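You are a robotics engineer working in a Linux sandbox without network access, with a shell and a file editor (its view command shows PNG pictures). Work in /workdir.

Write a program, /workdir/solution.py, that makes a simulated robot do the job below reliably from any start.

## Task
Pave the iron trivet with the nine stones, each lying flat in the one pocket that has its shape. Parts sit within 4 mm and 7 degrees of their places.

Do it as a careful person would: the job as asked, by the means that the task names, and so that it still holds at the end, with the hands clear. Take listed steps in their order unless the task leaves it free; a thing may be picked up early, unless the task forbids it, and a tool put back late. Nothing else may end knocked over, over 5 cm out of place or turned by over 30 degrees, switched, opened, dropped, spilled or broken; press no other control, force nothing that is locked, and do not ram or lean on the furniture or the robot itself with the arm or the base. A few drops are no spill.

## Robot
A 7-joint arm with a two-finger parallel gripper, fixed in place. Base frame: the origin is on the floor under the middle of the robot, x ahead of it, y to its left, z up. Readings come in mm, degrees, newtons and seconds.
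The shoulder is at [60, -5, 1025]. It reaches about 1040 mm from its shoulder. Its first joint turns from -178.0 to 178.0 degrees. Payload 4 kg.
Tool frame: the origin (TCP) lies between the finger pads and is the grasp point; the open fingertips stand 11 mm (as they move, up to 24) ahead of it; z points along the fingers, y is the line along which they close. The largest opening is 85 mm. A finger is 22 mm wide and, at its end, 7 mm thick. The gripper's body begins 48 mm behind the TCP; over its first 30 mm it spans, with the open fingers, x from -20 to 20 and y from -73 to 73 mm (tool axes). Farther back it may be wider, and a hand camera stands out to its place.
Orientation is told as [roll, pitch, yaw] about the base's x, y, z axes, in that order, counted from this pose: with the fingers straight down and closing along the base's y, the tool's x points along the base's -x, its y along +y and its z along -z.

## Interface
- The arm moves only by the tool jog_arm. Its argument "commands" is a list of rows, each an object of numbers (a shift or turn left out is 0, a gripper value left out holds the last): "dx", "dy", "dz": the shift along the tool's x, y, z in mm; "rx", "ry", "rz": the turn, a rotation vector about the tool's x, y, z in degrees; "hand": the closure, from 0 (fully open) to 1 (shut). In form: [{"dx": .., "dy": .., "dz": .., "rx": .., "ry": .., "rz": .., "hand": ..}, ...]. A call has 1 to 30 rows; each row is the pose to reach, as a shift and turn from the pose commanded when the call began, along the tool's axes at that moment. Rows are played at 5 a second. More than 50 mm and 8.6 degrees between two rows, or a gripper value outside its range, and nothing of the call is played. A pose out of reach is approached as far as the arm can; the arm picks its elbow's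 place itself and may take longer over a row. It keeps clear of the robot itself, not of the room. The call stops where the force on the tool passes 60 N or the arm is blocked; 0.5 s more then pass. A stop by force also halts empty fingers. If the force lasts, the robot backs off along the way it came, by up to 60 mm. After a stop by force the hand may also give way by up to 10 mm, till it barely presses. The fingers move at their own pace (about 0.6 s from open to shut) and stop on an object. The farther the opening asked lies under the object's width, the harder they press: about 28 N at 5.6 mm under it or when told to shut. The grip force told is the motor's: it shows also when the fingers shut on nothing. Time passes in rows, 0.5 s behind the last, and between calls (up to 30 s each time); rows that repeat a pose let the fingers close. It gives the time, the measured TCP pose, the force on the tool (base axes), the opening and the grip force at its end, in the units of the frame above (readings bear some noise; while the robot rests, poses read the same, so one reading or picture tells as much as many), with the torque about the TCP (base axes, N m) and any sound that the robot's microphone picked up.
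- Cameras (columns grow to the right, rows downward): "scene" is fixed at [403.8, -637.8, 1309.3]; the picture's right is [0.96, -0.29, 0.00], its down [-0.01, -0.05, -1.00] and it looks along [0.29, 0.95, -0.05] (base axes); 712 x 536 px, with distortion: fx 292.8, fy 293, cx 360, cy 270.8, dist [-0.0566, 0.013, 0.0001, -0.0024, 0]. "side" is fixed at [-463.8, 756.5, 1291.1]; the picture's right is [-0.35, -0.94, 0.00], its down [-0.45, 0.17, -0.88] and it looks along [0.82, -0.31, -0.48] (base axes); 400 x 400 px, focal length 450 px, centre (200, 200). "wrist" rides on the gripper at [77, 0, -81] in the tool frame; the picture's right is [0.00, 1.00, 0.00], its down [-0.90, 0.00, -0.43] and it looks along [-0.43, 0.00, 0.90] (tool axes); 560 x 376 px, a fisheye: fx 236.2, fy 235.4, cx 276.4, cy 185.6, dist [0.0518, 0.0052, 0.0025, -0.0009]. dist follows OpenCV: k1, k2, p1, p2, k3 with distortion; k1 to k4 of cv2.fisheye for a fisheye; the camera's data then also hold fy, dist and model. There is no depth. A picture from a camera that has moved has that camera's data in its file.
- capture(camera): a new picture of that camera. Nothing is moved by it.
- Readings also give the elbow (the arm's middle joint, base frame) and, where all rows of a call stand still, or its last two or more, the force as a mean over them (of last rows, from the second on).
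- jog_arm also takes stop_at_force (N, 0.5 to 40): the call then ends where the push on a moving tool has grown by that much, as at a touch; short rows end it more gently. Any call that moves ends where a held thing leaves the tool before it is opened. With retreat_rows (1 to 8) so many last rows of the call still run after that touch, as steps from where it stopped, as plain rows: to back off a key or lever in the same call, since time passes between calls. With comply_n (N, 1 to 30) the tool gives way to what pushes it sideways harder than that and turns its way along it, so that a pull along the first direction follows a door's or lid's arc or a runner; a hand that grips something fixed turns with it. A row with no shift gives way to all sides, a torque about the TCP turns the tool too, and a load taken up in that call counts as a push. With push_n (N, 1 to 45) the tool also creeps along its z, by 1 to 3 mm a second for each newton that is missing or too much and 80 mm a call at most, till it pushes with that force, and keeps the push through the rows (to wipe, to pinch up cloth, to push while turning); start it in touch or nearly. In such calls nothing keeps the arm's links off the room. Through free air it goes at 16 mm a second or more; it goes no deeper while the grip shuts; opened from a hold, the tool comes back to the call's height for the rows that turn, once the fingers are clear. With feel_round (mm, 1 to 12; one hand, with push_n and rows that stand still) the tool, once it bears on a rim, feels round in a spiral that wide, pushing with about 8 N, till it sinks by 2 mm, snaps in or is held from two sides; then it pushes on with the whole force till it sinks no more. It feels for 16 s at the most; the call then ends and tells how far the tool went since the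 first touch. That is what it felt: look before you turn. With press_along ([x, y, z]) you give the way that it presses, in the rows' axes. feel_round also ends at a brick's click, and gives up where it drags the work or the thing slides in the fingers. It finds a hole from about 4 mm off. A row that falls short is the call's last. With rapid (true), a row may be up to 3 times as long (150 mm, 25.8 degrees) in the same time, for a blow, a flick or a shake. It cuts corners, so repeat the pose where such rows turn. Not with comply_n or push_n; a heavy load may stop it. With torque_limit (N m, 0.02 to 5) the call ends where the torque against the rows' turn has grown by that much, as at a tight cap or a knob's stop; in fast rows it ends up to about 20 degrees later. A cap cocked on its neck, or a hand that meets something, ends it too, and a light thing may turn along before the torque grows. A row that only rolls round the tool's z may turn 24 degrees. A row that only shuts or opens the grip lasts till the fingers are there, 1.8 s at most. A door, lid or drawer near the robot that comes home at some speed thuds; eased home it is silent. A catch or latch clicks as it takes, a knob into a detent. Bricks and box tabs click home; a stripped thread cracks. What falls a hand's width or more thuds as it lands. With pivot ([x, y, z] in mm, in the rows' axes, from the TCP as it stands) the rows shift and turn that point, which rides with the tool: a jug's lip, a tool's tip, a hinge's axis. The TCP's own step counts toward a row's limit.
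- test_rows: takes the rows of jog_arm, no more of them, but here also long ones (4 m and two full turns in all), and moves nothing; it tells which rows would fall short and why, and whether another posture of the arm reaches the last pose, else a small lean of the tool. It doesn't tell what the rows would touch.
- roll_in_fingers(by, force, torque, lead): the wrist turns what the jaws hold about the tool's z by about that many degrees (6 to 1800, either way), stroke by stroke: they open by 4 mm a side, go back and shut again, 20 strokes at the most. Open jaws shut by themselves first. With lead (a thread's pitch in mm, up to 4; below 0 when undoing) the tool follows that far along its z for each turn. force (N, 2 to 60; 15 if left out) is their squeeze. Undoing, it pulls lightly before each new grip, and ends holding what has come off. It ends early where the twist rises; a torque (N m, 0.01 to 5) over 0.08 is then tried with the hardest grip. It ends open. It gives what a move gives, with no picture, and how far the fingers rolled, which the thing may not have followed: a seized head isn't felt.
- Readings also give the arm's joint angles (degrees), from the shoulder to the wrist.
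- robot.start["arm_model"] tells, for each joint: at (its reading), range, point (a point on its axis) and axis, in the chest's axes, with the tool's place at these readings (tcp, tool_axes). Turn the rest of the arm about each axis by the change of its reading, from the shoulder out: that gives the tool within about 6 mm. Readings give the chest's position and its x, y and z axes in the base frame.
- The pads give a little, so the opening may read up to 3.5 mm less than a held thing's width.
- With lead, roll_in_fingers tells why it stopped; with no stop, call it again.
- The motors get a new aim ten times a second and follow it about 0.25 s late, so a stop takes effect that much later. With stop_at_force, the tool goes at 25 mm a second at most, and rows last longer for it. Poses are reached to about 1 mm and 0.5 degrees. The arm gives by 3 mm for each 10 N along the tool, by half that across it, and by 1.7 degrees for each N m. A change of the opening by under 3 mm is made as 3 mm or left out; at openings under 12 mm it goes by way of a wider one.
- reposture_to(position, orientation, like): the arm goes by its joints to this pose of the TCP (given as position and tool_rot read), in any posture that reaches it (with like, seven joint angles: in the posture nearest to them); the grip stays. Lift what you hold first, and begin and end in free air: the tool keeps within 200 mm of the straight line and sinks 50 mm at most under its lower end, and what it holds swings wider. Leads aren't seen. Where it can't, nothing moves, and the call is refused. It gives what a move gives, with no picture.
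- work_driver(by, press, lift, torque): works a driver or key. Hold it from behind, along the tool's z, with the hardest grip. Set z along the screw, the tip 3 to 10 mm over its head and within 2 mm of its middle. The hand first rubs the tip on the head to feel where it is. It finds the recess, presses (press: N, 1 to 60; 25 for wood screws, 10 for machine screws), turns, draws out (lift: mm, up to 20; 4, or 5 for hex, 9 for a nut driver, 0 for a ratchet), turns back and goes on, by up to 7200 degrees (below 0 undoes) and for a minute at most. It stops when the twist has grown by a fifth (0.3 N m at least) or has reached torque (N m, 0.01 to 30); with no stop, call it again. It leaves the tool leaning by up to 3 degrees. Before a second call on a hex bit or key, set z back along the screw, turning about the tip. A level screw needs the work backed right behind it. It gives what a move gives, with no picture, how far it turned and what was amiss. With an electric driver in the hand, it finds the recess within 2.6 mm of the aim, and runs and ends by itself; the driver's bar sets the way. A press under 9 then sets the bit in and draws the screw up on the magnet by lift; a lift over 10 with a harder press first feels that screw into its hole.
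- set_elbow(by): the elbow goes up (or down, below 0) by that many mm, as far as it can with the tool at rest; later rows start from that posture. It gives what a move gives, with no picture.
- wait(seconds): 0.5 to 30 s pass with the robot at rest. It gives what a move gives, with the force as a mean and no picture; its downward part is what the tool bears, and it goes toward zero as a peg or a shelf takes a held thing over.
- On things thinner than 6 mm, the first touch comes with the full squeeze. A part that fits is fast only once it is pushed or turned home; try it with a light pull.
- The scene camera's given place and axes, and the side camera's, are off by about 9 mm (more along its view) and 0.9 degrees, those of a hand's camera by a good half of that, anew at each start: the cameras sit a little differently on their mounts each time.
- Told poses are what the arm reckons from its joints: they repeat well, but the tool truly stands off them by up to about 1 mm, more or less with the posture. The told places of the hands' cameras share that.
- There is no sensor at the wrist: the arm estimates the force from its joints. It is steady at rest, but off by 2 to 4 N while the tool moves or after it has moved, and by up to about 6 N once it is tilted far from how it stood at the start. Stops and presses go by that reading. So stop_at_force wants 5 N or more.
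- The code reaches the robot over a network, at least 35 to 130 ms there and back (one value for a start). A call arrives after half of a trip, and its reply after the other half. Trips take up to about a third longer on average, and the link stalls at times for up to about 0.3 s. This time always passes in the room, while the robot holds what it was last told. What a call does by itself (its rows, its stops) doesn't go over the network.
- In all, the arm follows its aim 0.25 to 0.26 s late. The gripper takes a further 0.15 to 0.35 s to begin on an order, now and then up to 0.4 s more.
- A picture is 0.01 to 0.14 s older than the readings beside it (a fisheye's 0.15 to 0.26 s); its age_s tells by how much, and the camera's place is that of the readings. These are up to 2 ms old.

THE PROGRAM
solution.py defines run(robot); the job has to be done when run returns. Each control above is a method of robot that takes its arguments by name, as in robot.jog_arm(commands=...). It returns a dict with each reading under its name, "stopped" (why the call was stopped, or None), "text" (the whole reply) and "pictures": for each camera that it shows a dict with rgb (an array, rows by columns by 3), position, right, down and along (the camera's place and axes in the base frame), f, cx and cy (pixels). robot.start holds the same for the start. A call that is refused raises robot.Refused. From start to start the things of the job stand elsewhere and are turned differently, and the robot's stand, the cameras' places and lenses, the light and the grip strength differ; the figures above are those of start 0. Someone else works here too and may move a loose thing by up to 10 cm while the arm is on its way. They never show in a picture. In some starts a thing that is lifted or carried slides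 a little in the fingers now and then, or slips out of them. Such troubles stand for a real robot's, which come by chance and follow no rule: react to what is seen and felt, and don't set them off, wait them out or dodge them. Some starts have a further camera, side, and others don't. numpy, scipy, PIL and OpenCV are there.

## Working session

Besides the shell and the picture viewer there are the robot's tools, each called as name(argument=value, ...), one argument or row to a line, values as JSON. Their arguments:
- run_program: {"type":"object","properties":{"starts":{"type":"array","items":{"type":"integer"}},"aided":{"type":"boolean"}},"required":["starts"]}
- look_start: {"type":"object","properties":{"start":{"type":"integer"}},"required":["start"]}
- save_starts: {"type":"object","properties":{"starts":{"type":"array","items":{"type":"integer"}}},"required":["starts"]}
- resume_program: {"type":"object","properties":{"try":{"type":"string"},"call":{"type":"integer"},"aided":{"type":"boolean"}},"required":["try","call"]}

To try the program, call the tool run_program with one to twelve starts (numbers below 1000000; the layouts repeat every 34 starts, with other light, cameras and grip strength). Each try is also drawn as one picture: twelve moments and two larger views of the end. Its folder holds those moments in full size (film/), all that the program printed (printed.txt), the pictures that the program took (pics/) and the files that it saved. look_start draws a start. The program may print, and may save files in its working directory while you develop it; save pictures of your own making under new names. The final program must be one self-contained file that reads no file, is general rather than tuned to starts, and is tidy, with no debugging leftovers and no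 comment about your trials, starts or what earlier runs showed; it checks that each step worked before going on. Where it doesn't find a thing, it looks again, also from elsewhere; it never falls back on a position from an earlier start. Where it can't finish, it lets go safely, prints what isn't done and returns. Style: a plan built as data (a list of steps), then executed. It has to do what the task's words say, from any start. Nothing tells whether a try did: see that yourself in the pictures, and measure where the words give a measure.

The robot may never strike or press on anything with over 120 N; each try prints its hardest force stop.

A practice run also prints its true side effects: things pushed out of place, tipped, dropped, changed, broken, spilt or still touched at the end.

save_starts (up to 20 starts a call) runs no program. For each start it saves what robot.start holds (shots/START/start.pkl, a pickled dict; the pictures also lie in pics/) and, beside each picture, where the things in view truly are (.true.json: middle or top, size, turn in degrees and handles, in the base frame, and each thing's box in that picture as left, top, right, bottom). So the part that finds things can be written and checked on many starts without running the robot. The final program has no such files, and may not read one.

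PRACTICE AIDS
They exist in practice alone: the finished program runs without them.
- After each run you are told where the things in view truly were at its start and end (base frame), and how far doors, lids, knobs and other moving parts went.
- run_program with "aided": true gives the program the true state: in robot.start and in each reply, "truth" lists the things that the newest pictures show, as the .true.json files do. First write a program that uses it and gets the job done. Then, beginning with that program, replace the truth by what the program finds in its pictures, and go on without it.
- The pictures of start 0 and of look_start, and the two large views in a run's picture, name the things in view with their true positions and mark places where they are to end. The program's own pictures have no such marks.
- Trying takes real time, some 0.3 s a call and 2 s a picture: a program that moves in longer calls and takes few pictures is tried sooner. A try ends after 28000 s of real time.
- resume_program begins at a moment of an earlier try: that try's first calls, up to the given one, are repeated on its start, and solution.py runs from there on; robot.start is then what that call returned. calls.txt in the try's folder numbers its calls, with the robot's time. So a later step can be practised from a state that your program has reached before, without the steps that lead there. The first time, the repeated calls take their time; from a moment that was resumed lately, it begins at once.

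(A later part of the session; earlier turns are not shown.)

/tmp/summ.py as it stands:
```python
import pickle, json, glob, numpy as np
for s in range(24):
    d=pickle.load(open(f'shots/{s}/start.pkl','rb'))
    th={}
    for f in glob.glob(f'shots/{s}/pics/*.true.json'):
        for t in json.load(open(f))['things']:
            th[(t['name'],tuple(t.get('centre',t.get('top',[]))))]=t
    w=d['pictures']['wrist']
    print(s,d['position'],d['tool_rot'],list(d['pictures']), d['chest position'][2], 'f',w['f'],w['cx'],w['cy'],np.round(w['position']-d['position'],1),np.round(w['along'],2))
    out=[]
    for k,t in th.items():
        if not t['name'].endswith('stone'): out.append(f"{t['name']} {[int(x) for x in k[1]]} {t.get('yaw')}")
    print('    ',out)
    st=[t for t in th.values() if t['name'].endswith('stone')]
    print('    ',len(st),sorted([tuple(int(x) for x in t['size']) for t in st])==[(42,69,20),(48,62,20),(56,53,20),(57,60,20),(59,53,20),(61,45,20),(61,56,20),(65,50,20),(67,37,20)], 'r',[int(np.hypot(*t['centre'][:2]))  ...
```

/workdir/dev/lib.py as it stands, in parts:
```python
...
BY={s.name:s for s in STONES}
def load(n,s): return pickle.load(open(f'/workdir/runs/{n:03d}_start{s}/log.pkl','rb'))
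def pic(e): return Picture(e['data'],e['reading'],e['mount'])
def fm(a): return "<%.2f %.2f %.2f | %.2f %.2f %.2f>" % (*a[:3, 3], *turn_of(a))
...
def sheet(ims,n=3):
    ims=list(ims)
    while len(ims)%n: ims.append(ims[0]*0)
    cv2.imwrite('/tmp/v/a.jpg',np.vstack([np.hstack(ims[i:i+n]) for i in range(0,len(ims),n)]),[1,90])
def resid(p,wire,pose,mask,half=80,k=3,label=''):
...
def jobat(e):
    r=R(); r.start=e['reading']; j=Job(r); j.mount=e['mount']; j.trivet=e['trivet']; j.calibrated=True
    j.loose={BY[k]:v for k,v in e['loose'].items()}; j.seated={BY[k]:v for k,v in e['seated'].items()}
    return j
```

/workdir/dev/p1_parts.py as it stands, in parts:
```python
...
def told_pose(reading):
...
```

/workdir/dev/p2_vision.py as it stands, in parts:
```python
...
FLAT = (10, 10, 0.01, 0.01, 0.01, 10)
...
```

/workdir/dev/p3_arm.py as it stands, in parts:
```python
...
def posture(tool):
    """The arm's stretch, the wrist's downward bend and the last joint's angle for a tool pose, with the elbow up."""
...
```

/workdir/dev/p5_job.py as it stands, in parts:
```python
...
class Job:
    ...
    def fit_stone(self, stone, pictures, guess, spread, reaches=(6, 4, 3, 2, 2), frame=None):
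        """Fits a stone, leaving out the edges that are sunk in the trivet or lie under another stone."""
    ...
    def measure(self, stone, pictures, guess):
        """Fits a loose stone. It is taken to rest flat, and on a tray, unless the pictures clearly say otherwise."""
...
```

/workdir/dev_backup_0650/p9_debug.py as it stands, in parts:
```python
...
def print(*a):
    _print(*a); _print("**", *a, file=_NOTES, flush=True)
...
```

run_program(
  starts=[19,55,57,35,40,43],
)

```text
start 19: the program ran to its end; ended at 345 s after 204 calls; force stops 0; side effects: none; picture: runs/015_start19/film.png
truly, at the start (base frame, mm): iron trivet middle [439.0, 463.0, 769.0], turned -50.0 degrees; beige stone middle [331.0, 613.0, 775.0], turned 4.0 degrees; grey stone middle [258.0, 538.0, 775.0], turned 103.0 degrees; brown stone middle [227.0, 631.0, 775.0], turned 110.0 degrees; brown stone middle [127.0, 659.0, 775.0], turned 1.0 degrees; beige stone middle [191.0, 736.0, 775.0], turned 2.0 degrees; grey stone middle [655.0, 135.0, 775.0], turned -81.0 degrees; grey stone middle [578.0, 230.0, 775.0], turned 175.0 degrees; brown stone middle [658.0, 288.0, 775.0], turned 50.0 degrees; beige stone middle [735.0, 198.0, 775.0], turned 110.0 degrees; beech stone tray middle [658.0, 213.0, 766.0], turned -50.0 degrees; sunset slide middle [725.0, 378.0, 761.0], turned -38.0 degrees; meadow slide middle [771.0, 332.0, 761.0], turned -45.0 degrees
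truly, at the end (base frame, mm): iron trivet middle [439.0, 463.0, 769.0], turned -50.0 degrees; beige stone middle [359.0, 481.0, 779.0], turned -50.0 degrees; grey stone middle [382.0, 427.0, 779.0], turned -50.0 degrees; brown stone middle [431.0, 384.0, 779.0], turned -49.0 degrees; brown stone middle [410.0, 510.0, 779.0], turned -50.0 degrees; beige stone middle [425.0, 465.0, 779.0], turned -50.0 degrees; grey stone middle [476.0, 421.0, 779.0], turned -50.0 degrees; grey stone middle [442.0, 547.0, 779.0], turned -51.0 degrees; brown stone middle [479.0, 508.0, 779.0], turned -50.0 degrees; beige stone middle [523.0, 463.0, 779.0], turned -50.0 degrees; walnut stone tray middle [228.0, 636.0, 766.0], turned -42.0 degrees; lighter safety catch middle [624.0, 590.0, 789.0], slid to 0.0 (shut 0.0, open 14.0); long candle lighter middle [652.0, 649.0, 772.0], turned -25.0 degrees; beech stone tray middle [658.0, 213.0, 766.0], turned -50.0 degrees; lighter button middle [642.0, 628.0, 789.0], slid to -0.0 (shut 0.0, open 3.0); sunset slide middle [725.0, 378.0, 761.0], turned -38.0 degrees
truly, parts that move: lighter safety catch slides from 0 (shut) to 14 (open) mm: 0 at the start, 0 to 0 on the way, 0 at the end; lighter button slides from 0 (shut) to 3 (open) mm: -0 at the start, -0 to -0 on the way, -0 at the end; test key slides from 0 (shut) to 3 (open) mm: -0 at the start, -0 to -0 on the way, -0 at the end
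All nine stones lie in their pockets.

start 55: the program ran to its end; ended at 365 s after 217 calls; force stops 0; side effects: none; picture: runs/015_start55/film.png
truly, at the start (base frame, mm): iron trivet middle [472.0, 549.0, 769.0], turned 52.0 degrees; beige stone middle [324.0, 673.0, 775.0], turned 2.0 degrees; grey stone middle [248.0, 601.0, 775.0], turned 100.0 degrees; brown stone middle [220.0, 695.0, 775.0], turned 108.0 degrees; brown stone middle [122.0, 728.0, 775.0], turned -1.0 degrees; beige stone middle [188.0, 802.0, 775.0], turned 0.0 degrees; grey stone middle [656.0, 192.0, 775.0], turned -72.0 degrees; grey stone middle [565.0, 275.0, 775.0], turned -176.0 degrees; brown stone middle [637.0, 344.0, 775.0], turned 58.0 degrees; beige stone middle [726.0, 266.0, 775.0], turned 118.0 degrees; walnut stone tray middle [222.0, 700.0, 766.0], turned -45.0 degrees
truly, at the end (base frame, mm): iron trivet middle [472.0, 549.0, 769.0], turned 52.0 degrees; beige stone middle [472.0, 466.0, 779.0], turned 52.0 degrees; grey stone middle [520.0, 499.0, 779.0], turned 53.0 degrees; brown stone middle [553.0, 558.0, 779.0], turned 53.0 degrees; brown stone middle [432.0, 510.0, 779.0], turned 52.0 degrees; beige stone middle [474.0, 535.0, 779.0], turned 52.0 degrees; grey stone middle [506.0, 595.0, 779.0], turned 52.0 degrees; grey stone middle [390.0, 533.0, 779.0], turned 51.0 degrees; brown stone middle [420.0, 578.0, 779.0], turned 52.0 degrees; beige stone middle [455.0, 632.0, 779.0], turned 52.0 degrees; lighter safety catch middle [624.0, 661.0, 789.0], slid to 0.0 (shut 0.0, open 14.0); long candle lighter middle [652.0, 719.0, 772.0], turned -25.0 degrees; lighter button middle [642.0, 699.0, 789.0], slid to -0.0 (shut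 0.0, open 3.0); walnut stone tray middle [222.0, 700.0, 766.0], turned -45.0 degrees; sunset slide middle [725.0, 449.0, 761.0], turned -38.0 degrees; beech stone tray middle [647.0, 270.0, 766.0], turned -42.0 degrees
truly, parts that move: lighter safety catch slides from 0 (shut) to 14 (open) mm: 0 at the start, 0 to 0 on the way, 0 at the end; lighter button slides from 0 (shut) to 3 (open) mm: -0 at the start, -0 to -0 on the way, -0 at the end; test key slides from 0 (shut) to 3 (open) mm: -0 at the start, -0 to -0 on the way, -0 at the end
grey block: the stone slipped out of the fingers
All nine stones lie in their pockets.

start 57: the program ran to its end; ended at 351 s after 206 calls; force stops 0; side effects: none; picture: runs/015_start57/film.png
truly, at the start (base frame, mm): iron trivet middle [459.0, 395.0, 769.0], turned -45.0 degrees; beige stone middle [363.0, 574.0, 775.0], turned 3.0 degrees; grey stone middle [289.0, 500.0, 775.0], turned 102.0 degrees; brown stone middle [259.0, 593.0, 775.0], turned 109.0 degrees; brown stone middle [160.0, 623.0, 775.0], turned 1.0 degrees; beige stone middle [224.0, 699.0, 775.0], turned 2.0 degrees; grey stone middle [668.0, 145.0, 775.0], turned -72.0 degrees; grey stone middle [578.0, 228.0, 775.0], turned -176.0 degrees; brown stone middle [650.0, 297.0, 775.0], turned 58.0 degrees; beige stone middle [738.0, 219.0, 775.0], turned 118.0 degrees; beech stone tray middle [660.0, 223.0, 766.0], turned -42.0 degrees
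truly, at the end (base frame, mm): iron trivet middle [459.0, 395.0, 769.0], turned -45.0 degrees; beige stone middle [377.0, 406.0, 779.0], turned -45.0 degrees; grey stone middle [404.0, 355.0, 779.0], turned -45.0 degrees; brown stone middle [457.0, 314.0, 779.0], turned -44.0 degrees; brown stone middle [426.0, 439.0, 779.0], turned -45.0 degrees; beige stone middle [444.0, 395.0, 779.0], turned -45.0 degrees; grey stone middle [499.0, 356.0, 779.0], turned -45.0 degrees; grey stone middle [454.0, 478.0, 779.0], turned -46.0 degrees; brown stone middle [495.0, 443.0, 779.0], turned -45.0 degrees; beige stone middle [542.0, 401.0, 779.0], turned -45.0 degrees; beech stone tray middle [660.0, 223.0, 766.0], turned -42.0 degrees; walnut stone tray middle [260.0, 598.0, 766.0], turned -43.0 degrees; lighter safety catch middle [660.0, 555.0, 789.0], slid to 0.0 (shut 0.0, open 14.0); long candle lighter middle [687.0, 613.0, 772.0], turned -25.0 degrees; sunset slide middle [760.0, 343.0, 761.0], turned -38.0 degrees; lighter button middle [677.0, 593.0, 789.0], slid to -0.0 (shut 0.0, open 3.0)
truly, parts that move: lighter safety catch slides from 0 (shut) to 14 (open) mm: 0 at the start, 0 to 0 on the way, 0 at the end; lighter button slides from 0 (shut) to 3 (open) mm: -0 at the start, -0 to -0 on the way, -0 at the end; test key slides from 0 (shut) to 3 (open) mm: -0 at the start, -0 to -0 on the way, -0 at the end
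All nine stones lie in their pockets.

start 35: the program ran to its end; ended at 342 s after 204 calls; force stops 0; side effects: none; picture: runs/015_start35/film.png
truly, at the start (base frame, mm): iron trivet middle [459.0, 464.0, 769.0], turned 36.0 degrees; beige stone middle [311.0, 645.0, 775.0], turned 0.0 degrees; grey stone middle [233.0, 574.0, 775.0], turned 99.0 degrees; brown stone middle [207.0, 670.0, 775.0], turned 106.0 degrees; brown stone middle [110.0, 704.0, 775.0], turned -3.0 degrees; beige stone middle [178.0, 777.0, 775.0], turned -2.0 degrees; grey stone middle [616.0, 148.0, 775.0], turned -76.0 degrees; grey stone middle [532.0, 237.0, 775.0], turned 180.0 degrees; brown stone middle [608.0, 301.0, 775.0], turned 54.0 degrees; beige stone middle [691.0, 217.0, 775.0], turned 114.0 degrees; beech stone tray middle [613.0, 226.0, 766.0], turned -46.0 degrees
truly, at the end (base frame, mm): iron trivet middle [459.0, 464.0, 769.0], turned 36.0 degrees; beige stone middle [434.0, 385.0, 779.0], turned 36.0 degrees; grey stone middle [490.0, 403.0, 779.0], turned 36.0 degrees; brown stone middle [538.0, 450.0, 779.0], turned 36.0 degrees; brown stone middle [409.0, 439.0, 779.0], turned 36.0 degrees; beige stone middle [456.0, 450.0, 779.0], turned 36.0 degrees; grey stone middle [503.0, 498.0, 779.0], turned 36.0 degrees; grey stone middle [376.0, 473.0, 779.0], turned 34.0 degrees; brown stone middle [417.0, 507.0, 779.0], turned 36.0 degrees; beige stone middle [467.0, 548.0, 779.0], turned 36.0 degrees; beech stone tray middle [613.0, 226.0, 766.0], turned -46.0 degrees; lighter safety catch middle [624.0, 590.0, 789.0], slid to 0.0 (shut 0.0, open 14.0); long candle lighter middle [652.0, 649.0, 772.0], turned -25.0 degrees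; lighter button middle [642.0, 628.0, 789.0], slid to -0.0 (shut 0.0, open 3.0); sunset slide middle [725.0, 378.0, 761.0], turned -38.0 degrees; walnut stone tray middle [209.0, 674.0, 766.0], turned -46.0 degrees
truly, parts that move: lighter safety catch slides from 0 (shut) to 14 (open) mm: 0 at the start, 0 to 0 on the way, 0 at the end; lighter button slides from 0 (shut) to 3 (open) mm: -0 at the start, -0 to -0 on the way, -0 at the end; test key slides from 0 (shut) to 3 (open) mm: -0 at the start, -0 to -0 on the way, -0 at the end
All nine stones lie in their pockets.

start 40: the program ran to its end; ended at 428 s after 245 calls; force stops 0; side effects: none; picture: runs/015_start40/film.png
truly, at the start (base frame, mm): iron trivet middle [478.0, 468.0, 769.0], turned -39.0 degrees; beige stone middle [336.0, 595.0, 775.0], turned 1.0 degrees; grey stone middle [259.0, 523.0, 775.0], turned 100.0 degrees; brown stone middle [233.0, 618.0, 775.0], turned 107.0 degrees; brown stone middle [135.0, 651.0, 775.0], turned -2.0 degrees; beige stone middle [202.0, 725.0, 775.0], turned -1.0 degrees; grey stone middle [667.0, 136.0, 775.0], turned -69.0 degrees; grey stone middle [573.0, 214.0, 775.0], turned -173.0 degrees; brown stone middle [640.0, 287.0, 775.0], turned 61.0 degrees; beige stone middle [733.0, 213.0, 775.0], turned 121.0 degrees; walnut stone tray middle [234.0, 622.0, 766.0], turned -45.0 degrees; beech stone tray middle [655.0, 213.0, 766.0], turned -39.0 degrees
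truly, at the end (base frame, mm): iron trivet middle [478.0, 468.0, 769.0], turned -39.0 degrees; beige stone middle [396.0, 470.0, 779.0], turned -39.0 degrees; grey stone middle [428.0, 421.0, 779.0], turned -39.0 degrees; brown stone middle [486.0, 386.0, 779.0], turned -39.0 degrees; brown stone middle [441.0, 508.0, 779.0], turned -39.0 degrees; beige stone middle [465.0, 466.0, 779.0], turned -39.0 degrees; grey stone middle [523.0, 434.0, 779.0], turned -39.0 degrees; grey stone middle [465.0, 550.0, 779.0], turned -39.0 degrees; brown stone middle [509.0, 519.0, 779.0], turned -39.0 degrees; beige stone middle [561.0, 483.0, 779.0], turned -39.0 degrees; lighter safety catch middle [624.0, 590.0, 789.0], slid to 0.0 (shut 0.0, open 14.0); long candle lighter middle [652.0, 649.0, 772.0], turned -25.0 degrees; walnut stone tray middle [234.0, 622.0, 766.0], turned -45.0 degrees; lighter button middle [642.0, 628.0, 789.0], slid to -0.0 (shut 0.0, open 3.0); beech stone tray middle [655.0, 213.0, 766.0], turned -39.0 degrees; sunset slide middle [725.0, 378.0, 761.0], turned -38.0 degrees
truly, parts that move: lighter safety catch slides from 0 (shut) to 14 (open) mm: 0 at the start, 0 to 0 on the way, 0 at the end; lighter button slides from 0 (shut) to 3 (open) mm: -0 at the start, -0 to -0 on the way, -0 at the end; test key slides from 0 (shut) to 3 (open) mm: -0 at the start, -0 to -0 on the way, -0 at the end
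beige centre: the fingers met something on the way down
All nine stones lie in their pockets.

start 43: the program ran to its end; ended at 570 s after 295 calls; force stops 0; side effects: none; picture: runs/015_start43/film.png
truly, at the start (base frame, mm): iron trivet middle [492.0, 514.0, 769.0], turned -127.0 degrees; beige stone middle [359.0, 643.0, 775.0], turned -5.0 degrees; grey stone middle [275.0, 581.0, 775.0], turned 93.0 degrees; brown stone middle [259.0, 678.0, 775.0], turned 101.0 degrees; brown stone middle [166.0, 722.0, 775.0], turned -8.0 degrees; beige stone middle [240.0, 788.0, 775.0], turned -7.0 degrees; grey stone middle [671.0, 166.0, 775.0], turned -78.0 degrees; grey stone middle [589.0, 257.0, 775.0], turned 178.0 degrees; brown stone middle [666.0, 319.0, 775.0], turned 53.0 degrees; beige stone middle [748.0, 233.0, 775.0], turned 113.0 degrees; beech stone tray middle [670.0, 244.0, 766.0], turned -47.0 degrees
truly, at the end (base frame, mm): iron trivet middle [492.0, 514.0, 769.0], turned -127.0 degrees; beige stone middle [357.0, 645.0, 775.0], turned -2.0 degrees; grey stone middle [444.0, 562.0, 779.0], turned -127.0 degrees; brown stone middle [412.0, 503.0, 779.0], turned -127.0 degrees; brown stone middle [529.0, 552.0, 779.0], turned -127.0 degrees; beige stone middle [490.0, 528.0, 779.0], turned -127.0 degrees; grey stone middle [458.0, 468.0, 779.0], turned -127.0 degrees; grey stone middle [573.0, 530.0, 779.0], turned -127.0 degrees; brown stone middle [546.0, 485.0, 779.0], turned -127.0 degrees; beige stone middle [508.0, 431.0, 779.0], turned -128.0 degrees; lighter safety catch middle [660.0, 626.0, 789.0], slid to 0.0 (shut 0.0, open 14.0); walnut stone tray middle [261.0, 682.0, 766.0], turned -52.0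 degrees; long candle lighter middle [687.0, 684.0, 772.0], turned -25.0 degrees; lighter button middle [677.0, 664.0, 789.0], slid to -0.0 (shut 0.0, open 3.0); beech stone tray middle [670.0, 244.0, 766.0], turned -47.0 degrees; sunset slide middle [760.0, 414.0, 761.0], turned -38.0 degrees
truly, parts that move: lighter safety catch slides from 0 (shut) to 14 (open) mm: 0 at the start, 0 to 0 on the way, 0 at the end; lighter button slides from 0 (shut) to 3 (open) mm: -0 at the start, -0 to -0 on the way, -0 at the end; test key slides from 0 (shut) to 3 (open) mm: -0 at the start, -0 to -0 on the way, -0 at the end
brown shield: the stone slipped out of the fingers
brown corner: the stone slipped out of the fingers
beige centre: the stone lies otherwise than it seemed to
grey block: the stone slipped out of the fingers
beige long: the stone lies otherwise than it seemed to
beige long: the stone lies otherwise than it seemed to
beige long: the stone lies otherwise than it seemed to
beige long: the stone lies otherwise than it seemed to
beige long: the stone lies otherwise than it seemed to
beige long: the stone lies otherwise than it seemed to
beige long: the stone lies otherwise than it seemed to
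Not in their pockets: beige long
```

```bash
cd /workdir/dev; grep -H calibrated ../runs/015*/notes.txt | cut -d/ -f3-; python3 summ.py 15 | cut -c1-190; grep -n "beige long" ../runs/015_start43/notes.txt | grep -v search | head -30
```

```text
015_start19/notes.txt:  calibrated [-3.25, -2.43, -5.38] [0.45, -0.25, 0.05] <439.85 462.46 776.03 | 0.00 0.00 -49.92> 0.46 7
015_start35/notes.txt:  calibrated [0.67, 1.82, -0.7] [-0.38, -0.43, -0.13] <458.61 463.82 776.38 | 0.00 0.00 35.77> 0.23 7
015_start40/notes.txt:  calibrated [-1.95, 4.79, 0.71] [0.03, 0.28, -0.02] <478.28 467.36 776.56 | 0.00 0.00 -38.69> 0.23 7
015_start43/notes.txt:  calibrated [-5.43, -0.07, -8.24] [0.53, -0.12, 0.18] <492.02 513.43 776.56 | -0.00 -0.00 -127.41> 0.26 7
015_start55/notes.txt:  calibrated [-3.75, -0.93, -0.73] [-0.15, -0.29, -0.02] <472.04 549.10 776.84 | 0.00 0.00 52.47> 0.17 7
015_start57/notes.txt:  calibrated [-2.6, 1.66, -3.0] [0.34, 0.02, -0.31] <458.40 394.59 776.70 | 0.00 0.00 -44.99> 0.19 7
===== 015_start19
insert brown corner 295.90 [pic 59] trivet <-0.26 -0.13 0.13 | 0.01 0.02 0.10> 0.72 0.23
inspect 338.60 [pic 70] ** All nine stones lie in their pockets.
===== 015_start35
carry grey block 288.70 [pic 58] in hand <0.56 -0.11 1.50 | -0.11 5.54 -0.12> 0.91 1.14 58.00
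inspect 335.00 [pic 70] ** All nine stones lie in their pockets.
===== 015_start40
pick beige centre 199.10 [pic 38] !stop None <-3.26 1.65 -10.98 | 0.94 1.69 0.44> [-0.70 1.00 0.80] [81.50 82.20 26.80 1.40 -20.10 96.60 -22.90] 206.10
pick beige centre 199.10 [pic 38] !stop None <-3.87 1.89 -8.04 | 0.95 1.44 0.01> [-0.80 -0.20 -0.10] [81.60 82.10 27.60 2.10 -21.00 96.20 -22.30] 207.20
pick beige centre 199.10 [pic 38] ** beige centre: the fingers met something on the way down
set_down beige centre 363.60 [pic 68] resting place 0.14 <592.53 206.90 783.56 | 0.00 0.00 0.00>
set_down beige centre 363.60 [pic 68] !stop stopped in row 9: FORCE <1.39 0.04 -6.50 | -0.13 0.06 0.08> [-1.30 -0.60 0.50] [29.20 49.70 23.70 83.10 -33.30 53.20 103.80] 376.00
set_down beige centre 363.60 [pic 68] !stop stopped in row 4: FORCE <1.38 0.14 -6.50 | -0.13 0.06 0.08> [-0.70 -0.40 0.60] [29.10 49.70 23.50 83.20 -33.20 53.10 103.80] 377.30
inspect 420.70 [pic 80] ** All nine stones lie in their pockets.
===== 015_start43
find_stones 38.60 [pic 11] found brown shield <666.06 322.13 783.55 | -0.00 -0.00 54.19> False 0.73
pick brown shield 74.20 [pic 16] before pick <0.87 -0.72 0.00 | -0.00 -0.00 0.75> 0.70 1.17 71.27
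carry brown shield 92.50 [pic 17] !stop stopped in row 11: the held thing left the tool <-29.03 125.51 0.66 | 0.27 0.19 112.16> [0.30 0.10 -1.50] [41.40 64.80 26.20 38.00 -23.90 80.60 -84.90
carry brown shield 92.50 [pic 17] ** brown shield: the stone slipped out of the fingers
find_stones 100.00 [pic 29] found brown shield <642.42 356.72 783.56 | -0.00 0.00 93.34> False 0.74
carry brown corner 205.50 [pic 31] !stop stopped in row 12: the held thing left the tool <91.12 25.88 15.01 | -7.60 -0.31 52.60> [-0.30 0.60 0.60] [60.30 51.40 0.10 66.20 -5.10 54.70 31.80] 
carry brown corner 205.50 [pic 31] ** brown corner: the stone slipped out of the fingers
find_stones 211.50 [pic 35] found brown corner <325.76 597.77 795.38 | -19.95 -18.79 162.33> False 0.76
pick brown corner 218.40 [pic 37] in hand <-2.77 -0.06 5.34 | 0.58 -1.04 -0.26> 0.55 1.12 53.10
carry brown corner 233.60 [pic 38] in hand <1.44 -0.76 -3.75 | 0.56 0.43 -0.46> 0.65 1.12 53.10
pick beige centre 257.10 [pic 42] before pick <-1.38 0.06 6.13 | 7.82 -3.89 1.03> 0.85 1.06 73.83
pick beige centre 257.10 [pic 42] ** beige centre: the stone lies otherwise than it seemed to
pick beige centre 265.10 [pic 45] in hand <-7.60 0.60 7.95 | 1.00 -6.76 1.03> 0.76 1.11 56.70
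insert beige centre 285.50 [pic 48] in pocket <0.75 -1.13 1.62 | 4.28 1.07 0.34> 4.11 0.76
pick grey block 296.50 [pic 50] !stop stopped in row 6: the held thing left the tool <-0.14 -0.40 0.09 | -0.06 0.24 0.12> [-0.20 1.50 0.00] [24.40 55.80 22.50 58.40 -19.70 69.00 11.50] 307.5
pick grey block 296.50 [pic 50] ** grey block: the stone slipped out of the fingers
carry grey trapezium 365.80 [pic 63] in hand <1.13 -0.20 3.48 | 0.86 -12.64 0.62> 0.91 1.22 63.60
pick beige long 507.60 [pic 91] before pick <-1.39 0.76 2.79 | 0.62 -11.81 0.60> 0.89 1.00 69.07
pick beige long 507.60 [pic 91] ** beige long: the stone lies otherwise than it seemed to
pick beige long 514.00 [pic 93] before pick <0.77 -1.13 -3.00 | -0.62 11.81 -0.61> 0.94 1.15 69.07
pick beige long 514.00 [pic 93] ** beige long: the stone lies otherwise than it seemed to
pick beige long 521.50 [pic 95] before pick <-1.65 1.21 2.43 | 0.25 -11.18 0.52> 0.89 1.00 69.07
pick beige long 521.50 [pic 95] ** beige long: the stone lies otherwise than it seemed to
pick beige long 530.10 [pic 97] before pick <1.26 -1.25 -2.73 | -0.26 11.18 -0.61> 0.94 1.15 69.07
pick beige long 530.10 [pic 97] ** beige long: the stone lies otherwise than it seemed to
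pick beige long 537.70 [pic 99] before pick <-1.67 1.16 2.48 | 0.09 -12.86 0.61> 0.88 1.00 69.07
pick beige long 537.70 [pic 99] ** beige long: the stone lies otherwise than it seemed to
pick beige long 546.40 [pic 101] before pick <1.15 -0.78 -2.81 | -0.10 12.86 -0.68> 0.94 1.15 69.07
pick beige long 546.40 [pic 101] ** beige long: the stone lies otherwise than it seemed to
pick beige long 554.00 [pic 103] before pick <-1.79 0.98 2.48 | 0.28 -11.72 0.59> 0.90 1.00 69.07
pick beige long 554.00 [pic 103] ** beige long: the stone lies otherwise than it seemed to
inspect 562.90 [pic 107] ** Not in their pockets: beige long
===== 015_start55
pick grey corner 64.50 [pic 15] in hand <-3.06 1.13 1.33 | -0.11 0.58 0.46> 0.85 1.14 48.00
insert brown shield 140.40 [pic 29] !stop stopped in row 11: FORCE <-0.77 0.14 -3.95 | -0.19 0.30 -0.01> [1.20 0.30 0.30] [65.70 64.70 23.50 44.80 -21.80 72.90 3.90] 145.50
pick grey block 237.70 [pic 50] !stop stopped in row 8: the held thing left the tool <0.39 -0.15 0.35 | -0.22 0.10 -0.07> [1.50 -1.40 0.60] [49.40 65.70 64.10 61.60 -42.10 74.90 -66.20] 253.
pick grey block 237.70 [pic 50] ** grey block: the stone slipped out of the fingers
inspect 358.20 [pic 75] ** All nine stones lie in their pockets.
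===== 015_start57
insert brown corner 305.10 [pic 59] trivet <-0.05 0.11 0.32 | 0.02 0.02 0.18> 0.65 0.22
inspect 344.40 [pic 70] ** All nine stones lie in their pockets.
65:   found beige long <356.93 642.63 783.56 | -0.00 -0.00 -5.47> False 0.83
126:   check beige long <-2.48 1.02 -0.00 | 0.00 0.00 3.38> 0.84 0.92
360:pick beige long 507.60 [39.40 56.70 -2.70 56.00 -3.80 71.20 111.00] [51.07 2.85 15.00]
363:** beige long: the stone lies otherwise than it seemed to
367:pick beige long 514.00 [63.20 39.60 24.70 74.60 -19.60 57.60 13.60] [51.07 2.85 15.00]
370:** beige long: the stone lies otherwise than it seemed to
374:pick beige long 521.50 [62.90 39.40 24.10 74.80 -19.10 57.40 13.30] [51.07 2.85 15.00]
377:** beige long: the stone lies otherwise than it seemed to
381:pick beige long 530.10 [62.50 39.50 23.50 74.50 -18.40 57.40 12.80] [51.07 2.85 15.00]
384:** beige long: the stone lies otherwise than it seemed to
388:pick beige long 537.70 [62.30 39.30 23.00 74.80 -18.20 56.90 13.10] [51.07 2.85 15.00]
391:** beige long: the stone lies otherwise than it seemed to
395:pick beige long 546.40 [61.80 39.40 22.40 74.50 -18.00 57.10 13.00] [51.07 2.85 15.00]
398:** beige long: the stone lies otherwise than it seemed to
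402:pick beige long 554.00 [62.50 39.70 23.90 74.20 -19.10 58.00 13.60] [51.07 2.85 15.00]
405:** beige long: the stone lies otherwise than it seemed to
424:** Not in their pockets: beige long
```

```bash
cd /workdir/dev; cat > /tmp/d1.py <<'E'
exec(open('/workdir/dev/lib.py').read())
L=load(15,40)
for i in (0,37,38,39):
    r=L[i]['reading']; print(i,r['position'],r['tool_rot'],r['joint angles'],r['elbow'],r.get('chest position'),np.array(posture(told_pose(r))))
import glob
for f in sorted(glob.glob('/workdir/runs/015*/log.pkl')):
    L=pickle.load(open(f,'rb')); print(f,L[0]['reading'].get('chest position'),L[0]['reading'].get('chest axes'))
    rows=sorted([(e['reading']['joint angles'][3],round(posture(told_pose(e['reading']))[0],1),e['reading']['joint angles'][2]) for e in L])[:5]; print('  ',[tuple(map(float,r)) for r in rows])
L=load(15,43)
ims=[]
for i in (91,93,42):
    e=L[i]; j=jobat(e); p=pic(e); st=BY['beige long' if i>50 else 'beige centre']; g=j.loose[st]
    free=j.measure(st,[p],g); flat=j.fit_stone(st,[p],g if i!=93 else L[91]['loose'][st.name],FLAT,(4,3,2,2))
    print(i,fm(free.pose),free.score,fm(flat.pose),flat.score)
    ims+=[resid(p,st.wire,free.pose,p.clear,70,4,f'{i} measure'),resid(p,st.wire,flat.pose,p.clear,70,4,f'{i} flat')]
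sheet([ims[k] for k in (0,2,4,1,3,5)],3)
E
python3 /tmp/d1.py; grep -n "pick beige centre" -A14 ../runs/015_start40/notes.txt | grep -v search | cut -c1-200 | head -40
```

```text
0 [415.6, 417.3, 1062.9] [0.1, 12.2, -130.6] [46.1, 24.3, -5.5, 73.7, 2.9, 69.9, -2.2] [184.0, 121.0, 1408.9] [-0.1, -0.2, 1024.7] [590.79  69.74  -0.3 ]
37 [400.4, 473.6, 829.2] [0.2, 0.8, -128.8] [60.6, 48.2, 12.0, 74.6, -10.3, 57.5, 4.2] [219.2, 270.8, 1304.1] [-0.1, -0.2, 1024.7] [590.04  56.96  -3.38]
38 [207.9, 715.3, 829.4] [0.2, 7.9, -124.3] [83.0, 65.7, 12.6, 36.0, -8.6, 71.8, -20.6] [112.1, 381.1, 1197.0] [-0.1, -0.2, 1024.7] [700.64  71.39 -25.  ]
39 [442.0, 426.5, 931.0] [-0.2, 11.8, -131.8] [64.6, 34.5, 27.6, 84.9, -20.7, 53.4, 16.2] [168.9, 215.0, 1370.0] [-0.1, -0.2, 1024.7] [550.47  50.97   0.37]
/workdir/runs/015_start19/log.pkl [0.0, 0.0, 1024.8] [[1.0, 0.0, 0.0], [0.0, 1.0, 0.0], [0.0, 0.0, 1.0]]
   [(28.7, 714.0, 25.3), (30.0, 711.5, 25.6), (42.2, 685.5, -19.7), (42.3, 686.0, -7.3), (42.7, 684.9, -7.0)]
/workdir/runs/015_start35/log.pkl [-0.0, 0.1, 1024.9] [[1.0, 0.0, 0.0], [0.0, 1.0, 0.0], [0.0, 0.0, 1.0]]
   [(35.4, 701.5, 2.9), (38.7, 694.5, 2.9), (39.5, 693.2, 3.2), (40.2, 692.0, 11.6), (41.0, 689.4, 2.9)]
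/workdir/runs/015_start40/log.pkl [-0.1, -0.2, 1024.7] [[1.0, 0.0, 0.0], [0.0, 1.0, 0.0], [0.0, 0.0, 1.0]]
   [(29.8, 711.6, 15.9), (29.8, 711.8, 16.8), (32.0, 707.7, 16.1), (32.7, 706.7, 17.0), (33.6, 703.6, -13.8)]
/workdir/runs/015_start43/log.pkl [-0.1, -0.1, 1024.9] [[1.0, 0.0, 0.0], [0.0, 1.0, 0.0], [0.0, 0.0, 1.0]]
   [(19.6, 724.8, 7.9), (20.5, 723.9, 7.0), (27.9, 714.1, 7.4), (28.0, 714.4, 8.2), (31.8, 707.3, -3.7)]
/workdir/runs/015_start55/log.pkl [0.2, 0.1, 1024.9] [[1.0, 0.0, 0.0], [0.0, 1.0, 0.0], [0.0, 0.0, 1.0]]
   [(19.6, 725.4, 25.4), (21.4, 722.4, -4.8), (36.5, 699.5, 7.9), (36.6, 697.3, -27.0), (37.1, 699.9, 35.7)]
/workdir/runs/015_start57/log.pkl [0.0, 0.0, 1024.9] [[1.0, 0.0, 0.0], [0.0, 1.0, 0.0], [0.0, 0.0, 1.0]]
   [(27.6, 715.7, 27.2), (28.2, 714.6, 27.3), (45.2, 680.2, 3.7), (45.7, 679.1, 3.8), (48.8, 670.4, -3.0)]
91 <353.20 644.69 786.35 | 0.40 -11.82 -1.49> 0.8903856986640455 <355.30 643.40 783.56 | -0.00 0.00 -2.77> 0.7008825368417048
93 <354.54 643.55 783.56 | -0.00 -0.00 -2.11> 0.9417858402187524 <354.54 643.55 783.56 | -0.00 -0.00 -2.13> 0.9354261791024799
42 <243.40 784.29 789.69 | 7.57 -4.36 -6.03> 0.8517099310829902 <245.01 783.23 783.56 | 0.00 -0.00 -7.08> 0.6787613047081588
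164:pick beige centre 199.10 [60.60 48.20 12.00 74.60 -10.30 57.50 4.20] [50.87 0.12 8.00]
165-  [pic 38]
166-  before pick <-0.21 0.84 -1.13 | -9.74 -1.99 1.47> 0.95 1.14 68.87
167-  !stop None <-3.26 1.65 -10.98 | 0.94 1.69 0.44> [-0.70 1.00 0.80] [81.50 82.20 26.80 1.40 -20.10 96.60 -22.90] 206.10
168-  !stop None <-3.87 1.89 -8.04 | 0.95 1.44 0.01> [-0.80 -0.20 -0.10] [81.60 82.10 27.60 2.10 -21.00 96.20 -22.30] 207.20
169-** beige centre: the fingers met something on the way down
170-find_trivet  207.20 [81.60 82.10 27.60 2.10 -21.00 96.20 -22.30]
171-  [pic 39]
172-  spot trivet <478.61 467.16 776.18 | -0.00 0.00 -38.73> 0.93 0.74
173-find_stones  212.70 [64.60 34.50 27.60 84.90 -20.70 53.40 16.20]
174-  [pic 40]
175-  [pic 41]
176-  [pic 42]
178-   found beige centre <206.23 722.00 783.56 | 0.00 -0.00 -0.57> False 0.94
--
284:pick beige centre 350.00 [67.40 56.50 54.20 77.30 -46.50 68.70 -37.30] [55.83 0.51 8.00]
285-  [pic 67]
286-  before pick <0.13 -0.43 -0.00 | -0.00 0.00 -0.06> 0.95 1.19 73.83
287-  grip 55.83 55.90 20.70 <0.11 0.28 0.13 | -0.22 -0.00 0.15>
288-  [pic 68]
289-  in hand <-0.45 0.23 0.32 | -0.04 -0.34 0.15> 0.84 1.19 55.90
290-set_down beige centre 363.60 [86.00 64.90 29.20 39.20 -30.30 73.10 28.70]
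291-  resting place 0.14 <592.53 206.90 783.56 | 0.00 0.00 0.00>
292-  !stop stopped in row 9: the force on the tool changed by as much as was asked; the commanded pose now lies on the row's line, as far along as the tool got <1.39 0.04 -6.50 | -0.13 0.06 0.08> [-1
293-  !stop stopped in row 4: the force on the tool changed by as much as was asked; the commanded pose now lies on the row's line, as far along as the tool got <1.38 0.14 -6.50 | -0.13 0.06 0.08> [-0
294-  let go 69.70 0.00
295-find_stones  383.00 [29.40 46.80 24.20 81.90 -31.20 56.70 101.80]
296-  [pic 69]
297-  [pic 70]
298-  [pic 71]
--
301:pick beige centre 391.20 [37.90 50.30 41.20 56.50 -28.20 90.10 16.90] [50.87 0.04 0.00]
302-  [pic 72]
303-  before pick <-0.11 -0.57 -0.00 | -0.00 0.00 -0.17> 0.85 1.19 68.87
304-  grip 50.87 51.20 21.00 <0.02 -0.00 0.49 | -0.20 -0.20 -0.14>
305-  [pic 73]
306-  in hand <-0.81 -0.38 0.53 | -0.37 -0.56 -0.22> 0.84 1.19 51.20
307-carry beige centre 403.00 [36.70 49.00 30.60 76.20 -25.70 61.60 53.70]
308-  [pic 74]
309-  in hand <0.21 0.41 -0.57 | 0.15 -0.24 0.03> 0.86 1.19 51.20
```

View /tmp/v/a.jpg

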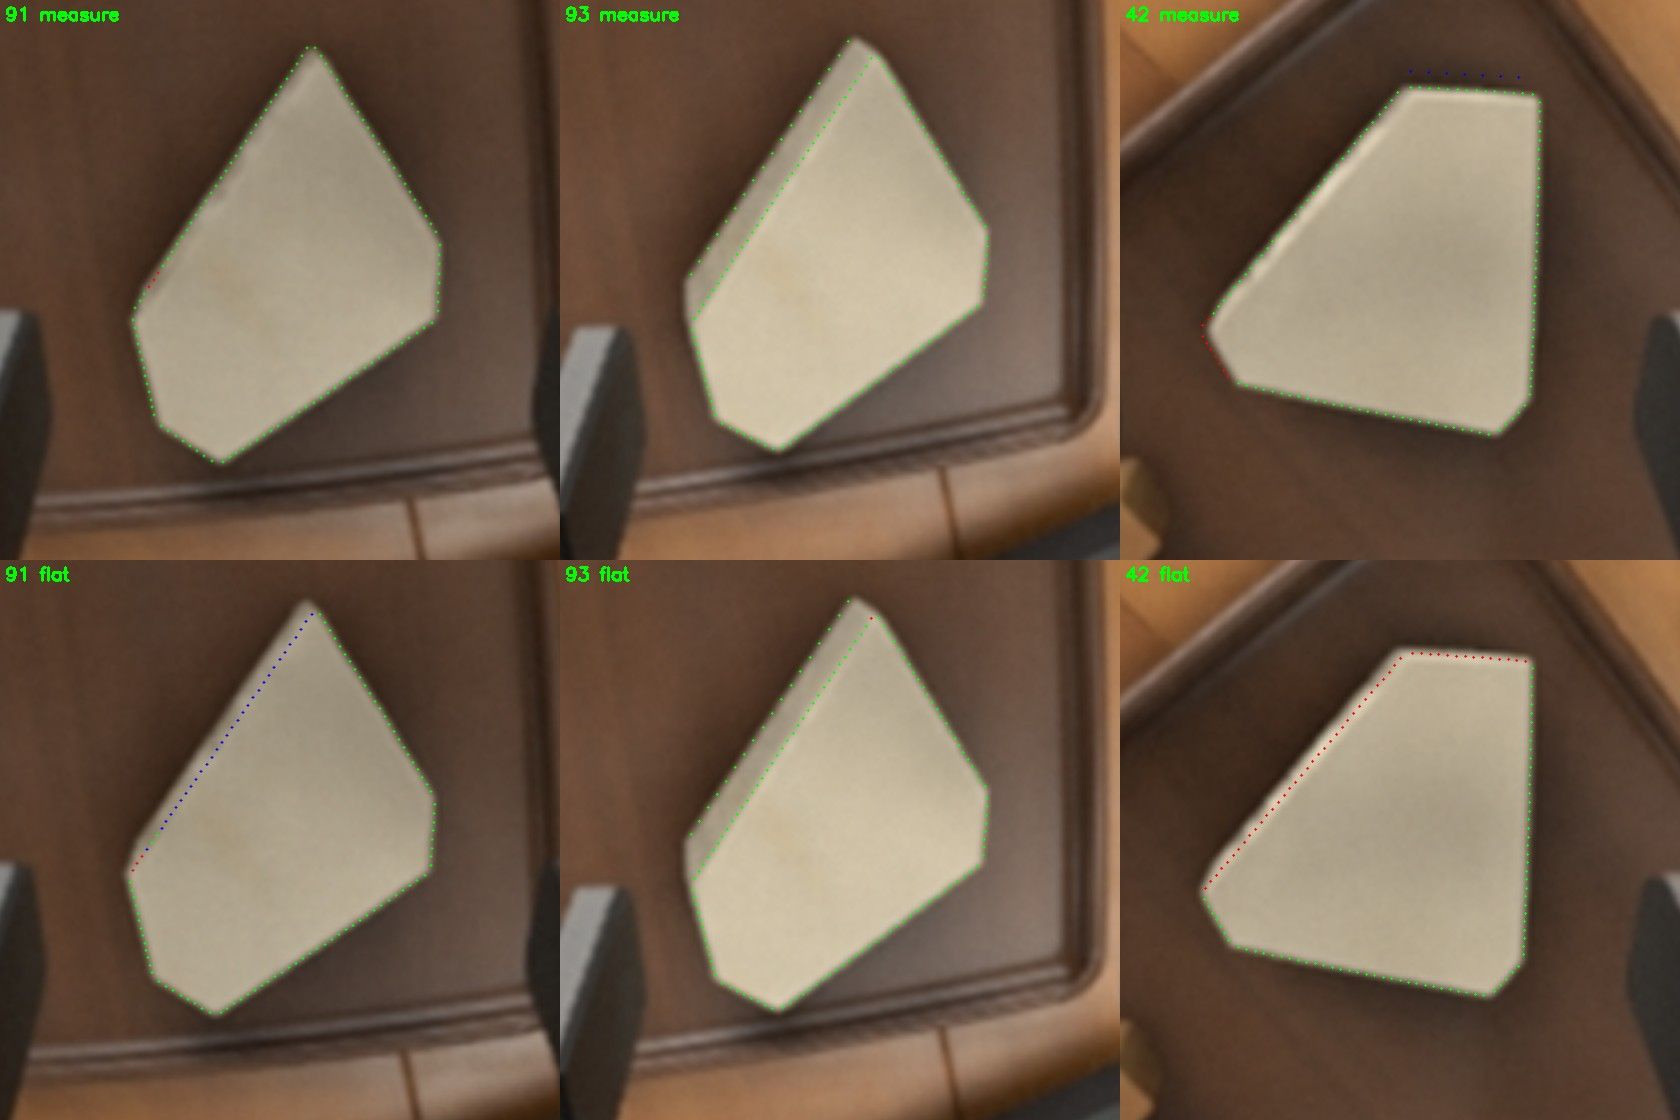

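```bash
cd /workdir/dev; cp p2_vision.py /tmp/p2_old.py; sed -n 83,200p p1_parts.py
```

```text
def outward_normals(polygon):
    along = unit(np.roll(polygon, -1, 0) - polygon)
    return np.column_stack([along[:, 1], -along[:, 0]])


def inset(polygon, by):
    normals = outward_normals(polygon)
    offsets = (normals * polygon).sum(1) - by
    return np.array([np.linalg.solve(normals[[i - 1, i]], offsets[[i - 1, i]]) for i in range(len(polygon))])


def centroid(polygon):
    following = np.roll(polygon, -1, 0)
    weights = polygon[:, 0] * following[:, 1] - polygon[:, 1] * following[:, 0]
    return weights @ (polygon + following) / (3 * weights.sum())


def outline_samples(polygon, spacing, margin=1.2):
    """Points along a polygon's sides with each side's direction and outward normal, all in 3D."""
    rows = []
    for start, end, normal in zip(polygon, np.roll(polygon, -1, 0), outward_normals(polygon)):
        length = np.linalg.norm(end - start)
        if length > 2 * margin + 1:
            along = (end - start) / length
            for s in np.linspace(margin, length - margin, max(2, int(length / spacing))):
                rows.append([(*(start + s * along), 0), (*along, 0), (*normal, 0)])
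    return np.array(rows).transpose(1, 0, 2)


class Prism:
    """An upright convex prism whose top face lies at z = 0."""

    def __init__(self, polygon, height):
        self.polygon = np.array(polygon, float)
        self.height = height
        self.normals = outward_normals(self.polygon)
        self.offsets = (self.normals * self.polygon).sum(1)
        self.top = np.column_stack([self.polygon, np.zeros(len(self.polygon))])
        self.bottom = self.top - (0, 0, height)
        self.skin = np.vstack([np.linspace(corners, np.roll(corners, -1, 0), 5).reshape(-1, 3)
                               for corners in (self.top, self.bottom)])

    def distance(self, pose, points):
        """How far the points are outside the prism at least; below zero inside it."""
        local = apply(inverse(pose), points)
        sides = (local[..., :2] @ self.normals.T - self.offsets).max(-1)
        return np.maximum(sides, np.maximum(local[..., 2], -self.height - local[..., 2]))


# Sample points on a part's edges. "wall" is the normal of the upright face at the edge and "across" leads to that
# face's other edge. "kind" tells how the edge shows: see Picture.edges.
Wire = namedtuple("Wire", "points along wall across kind")
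TOP, FOOT, CORNER, RIM, BORDER = range(5)


def wire_of(*runs):
    return Wire(*(np.concatenate(column) for column in zip(*runs)))


def edge_run(polygon, spacing, kind, z, across):
    points, along, normal = outline_samples(np.array(polygon, float), spacing)
    count = len(points)
    return (points + (0, 0, z), along, -normal if kind == RIM else normal,
            np.tile((0, 0, across), (count, 1)), np.full(count, kind))


def corner_run(prism, count):
    """The edges between a prism's walls. Here "across" leads straight in from the edge's other wall."""
    walls = np.column_stack([prism.normals, np.zeros(len(prism.normals))])
    points = np.linspace(prism.top - (0, 0, 1.5), prism.bottom + (0, 0, 1.5), count).reshape(-1, 3)
    return (points, np.tile((0, 0, 1), (len(points), 1)), np.tile(walls, (count, 1)),
            np.tile(-prism.height * np.roll(walls, 1, 0), (count, 1)), np.full(len(points), CORNER))


UPRIGHT = pose_of((0, 0, STONE_HEIGHT))
UPSIDE_DOWN = pose_of(turn=(180, 0, 0))


def middle_of(pose):
    """The middle of a stone that has this pose."""
    return apply(pose, (0, 0, -STONE_HEIGHT / 2))


class Stone(Prism):
    """A stone, in a frame at the middle of its top face that has the trivet's axes once it is seated.

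    Its rests are UPRIGHT, UPSIDE_DOWN and those in "standing": its poses on a ground, seen from the point under it.
    """

    def __init__(self, name):
        self.name = name
        self.pocket = np.array(POCKETS[name], float)
        outline = inset(self.pocket, PLAY)
        middle = centroid(outline)
        super().__init__(outline - middle, STONE_HEIGHT)
        self.seat = pose_of((*middle, STONE_HEIGHT - POCKET_DEPTH))
        self.wire, self.wire_from_below = (
            wire_of(edge_run(self.polygon, 1.5, TOP, near, far - near), edge_run(self.polygon, 3, FOOT, far, near - far))
            for near, far in ((0, -STONE_HEIGHT), (-STONE_HEIGHT, 0)))
        self.standing = []
        for side, (normal, offset) in enumerate(zip(self.normals, self.offsets)):
            rest = pose_of((0, -STONE_HEIGHT / 2, offset), (90, 0, 0)) @ pose_of(turn=(0, 0, -90 - bearing(normal)))
            first, last = apply(rest, np.roll(self.top, -side, 0)[:2])[:, 0]
            if first < -1 and last > 1:
                self.standing.append(rest)

    def settled(self, pose):
        """The pose, turned so that the face which is nearest to the ground lies level."""
        downs = [pose[:3, :3] @ -rest[2, :3] for rest in (UPRIGHT, UPSIDE_DOWN, *self.standing)]
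        down = min(downs, key=lambda direction: direction[2])
        turn = unit(np.cross(down, (0, 0, -1))) * np.degrees(np.arccos(np.clip(-down[2], -1, 1)))
        return pose_of(pose[:3, 3], turn) @ pose_of(-pose[:3, 3]) @ pose

    def heights(self, pose):
        return apply(pose, self.skin)[:, 2]


STONES = [Stone(name) for name in POCKETS]
```

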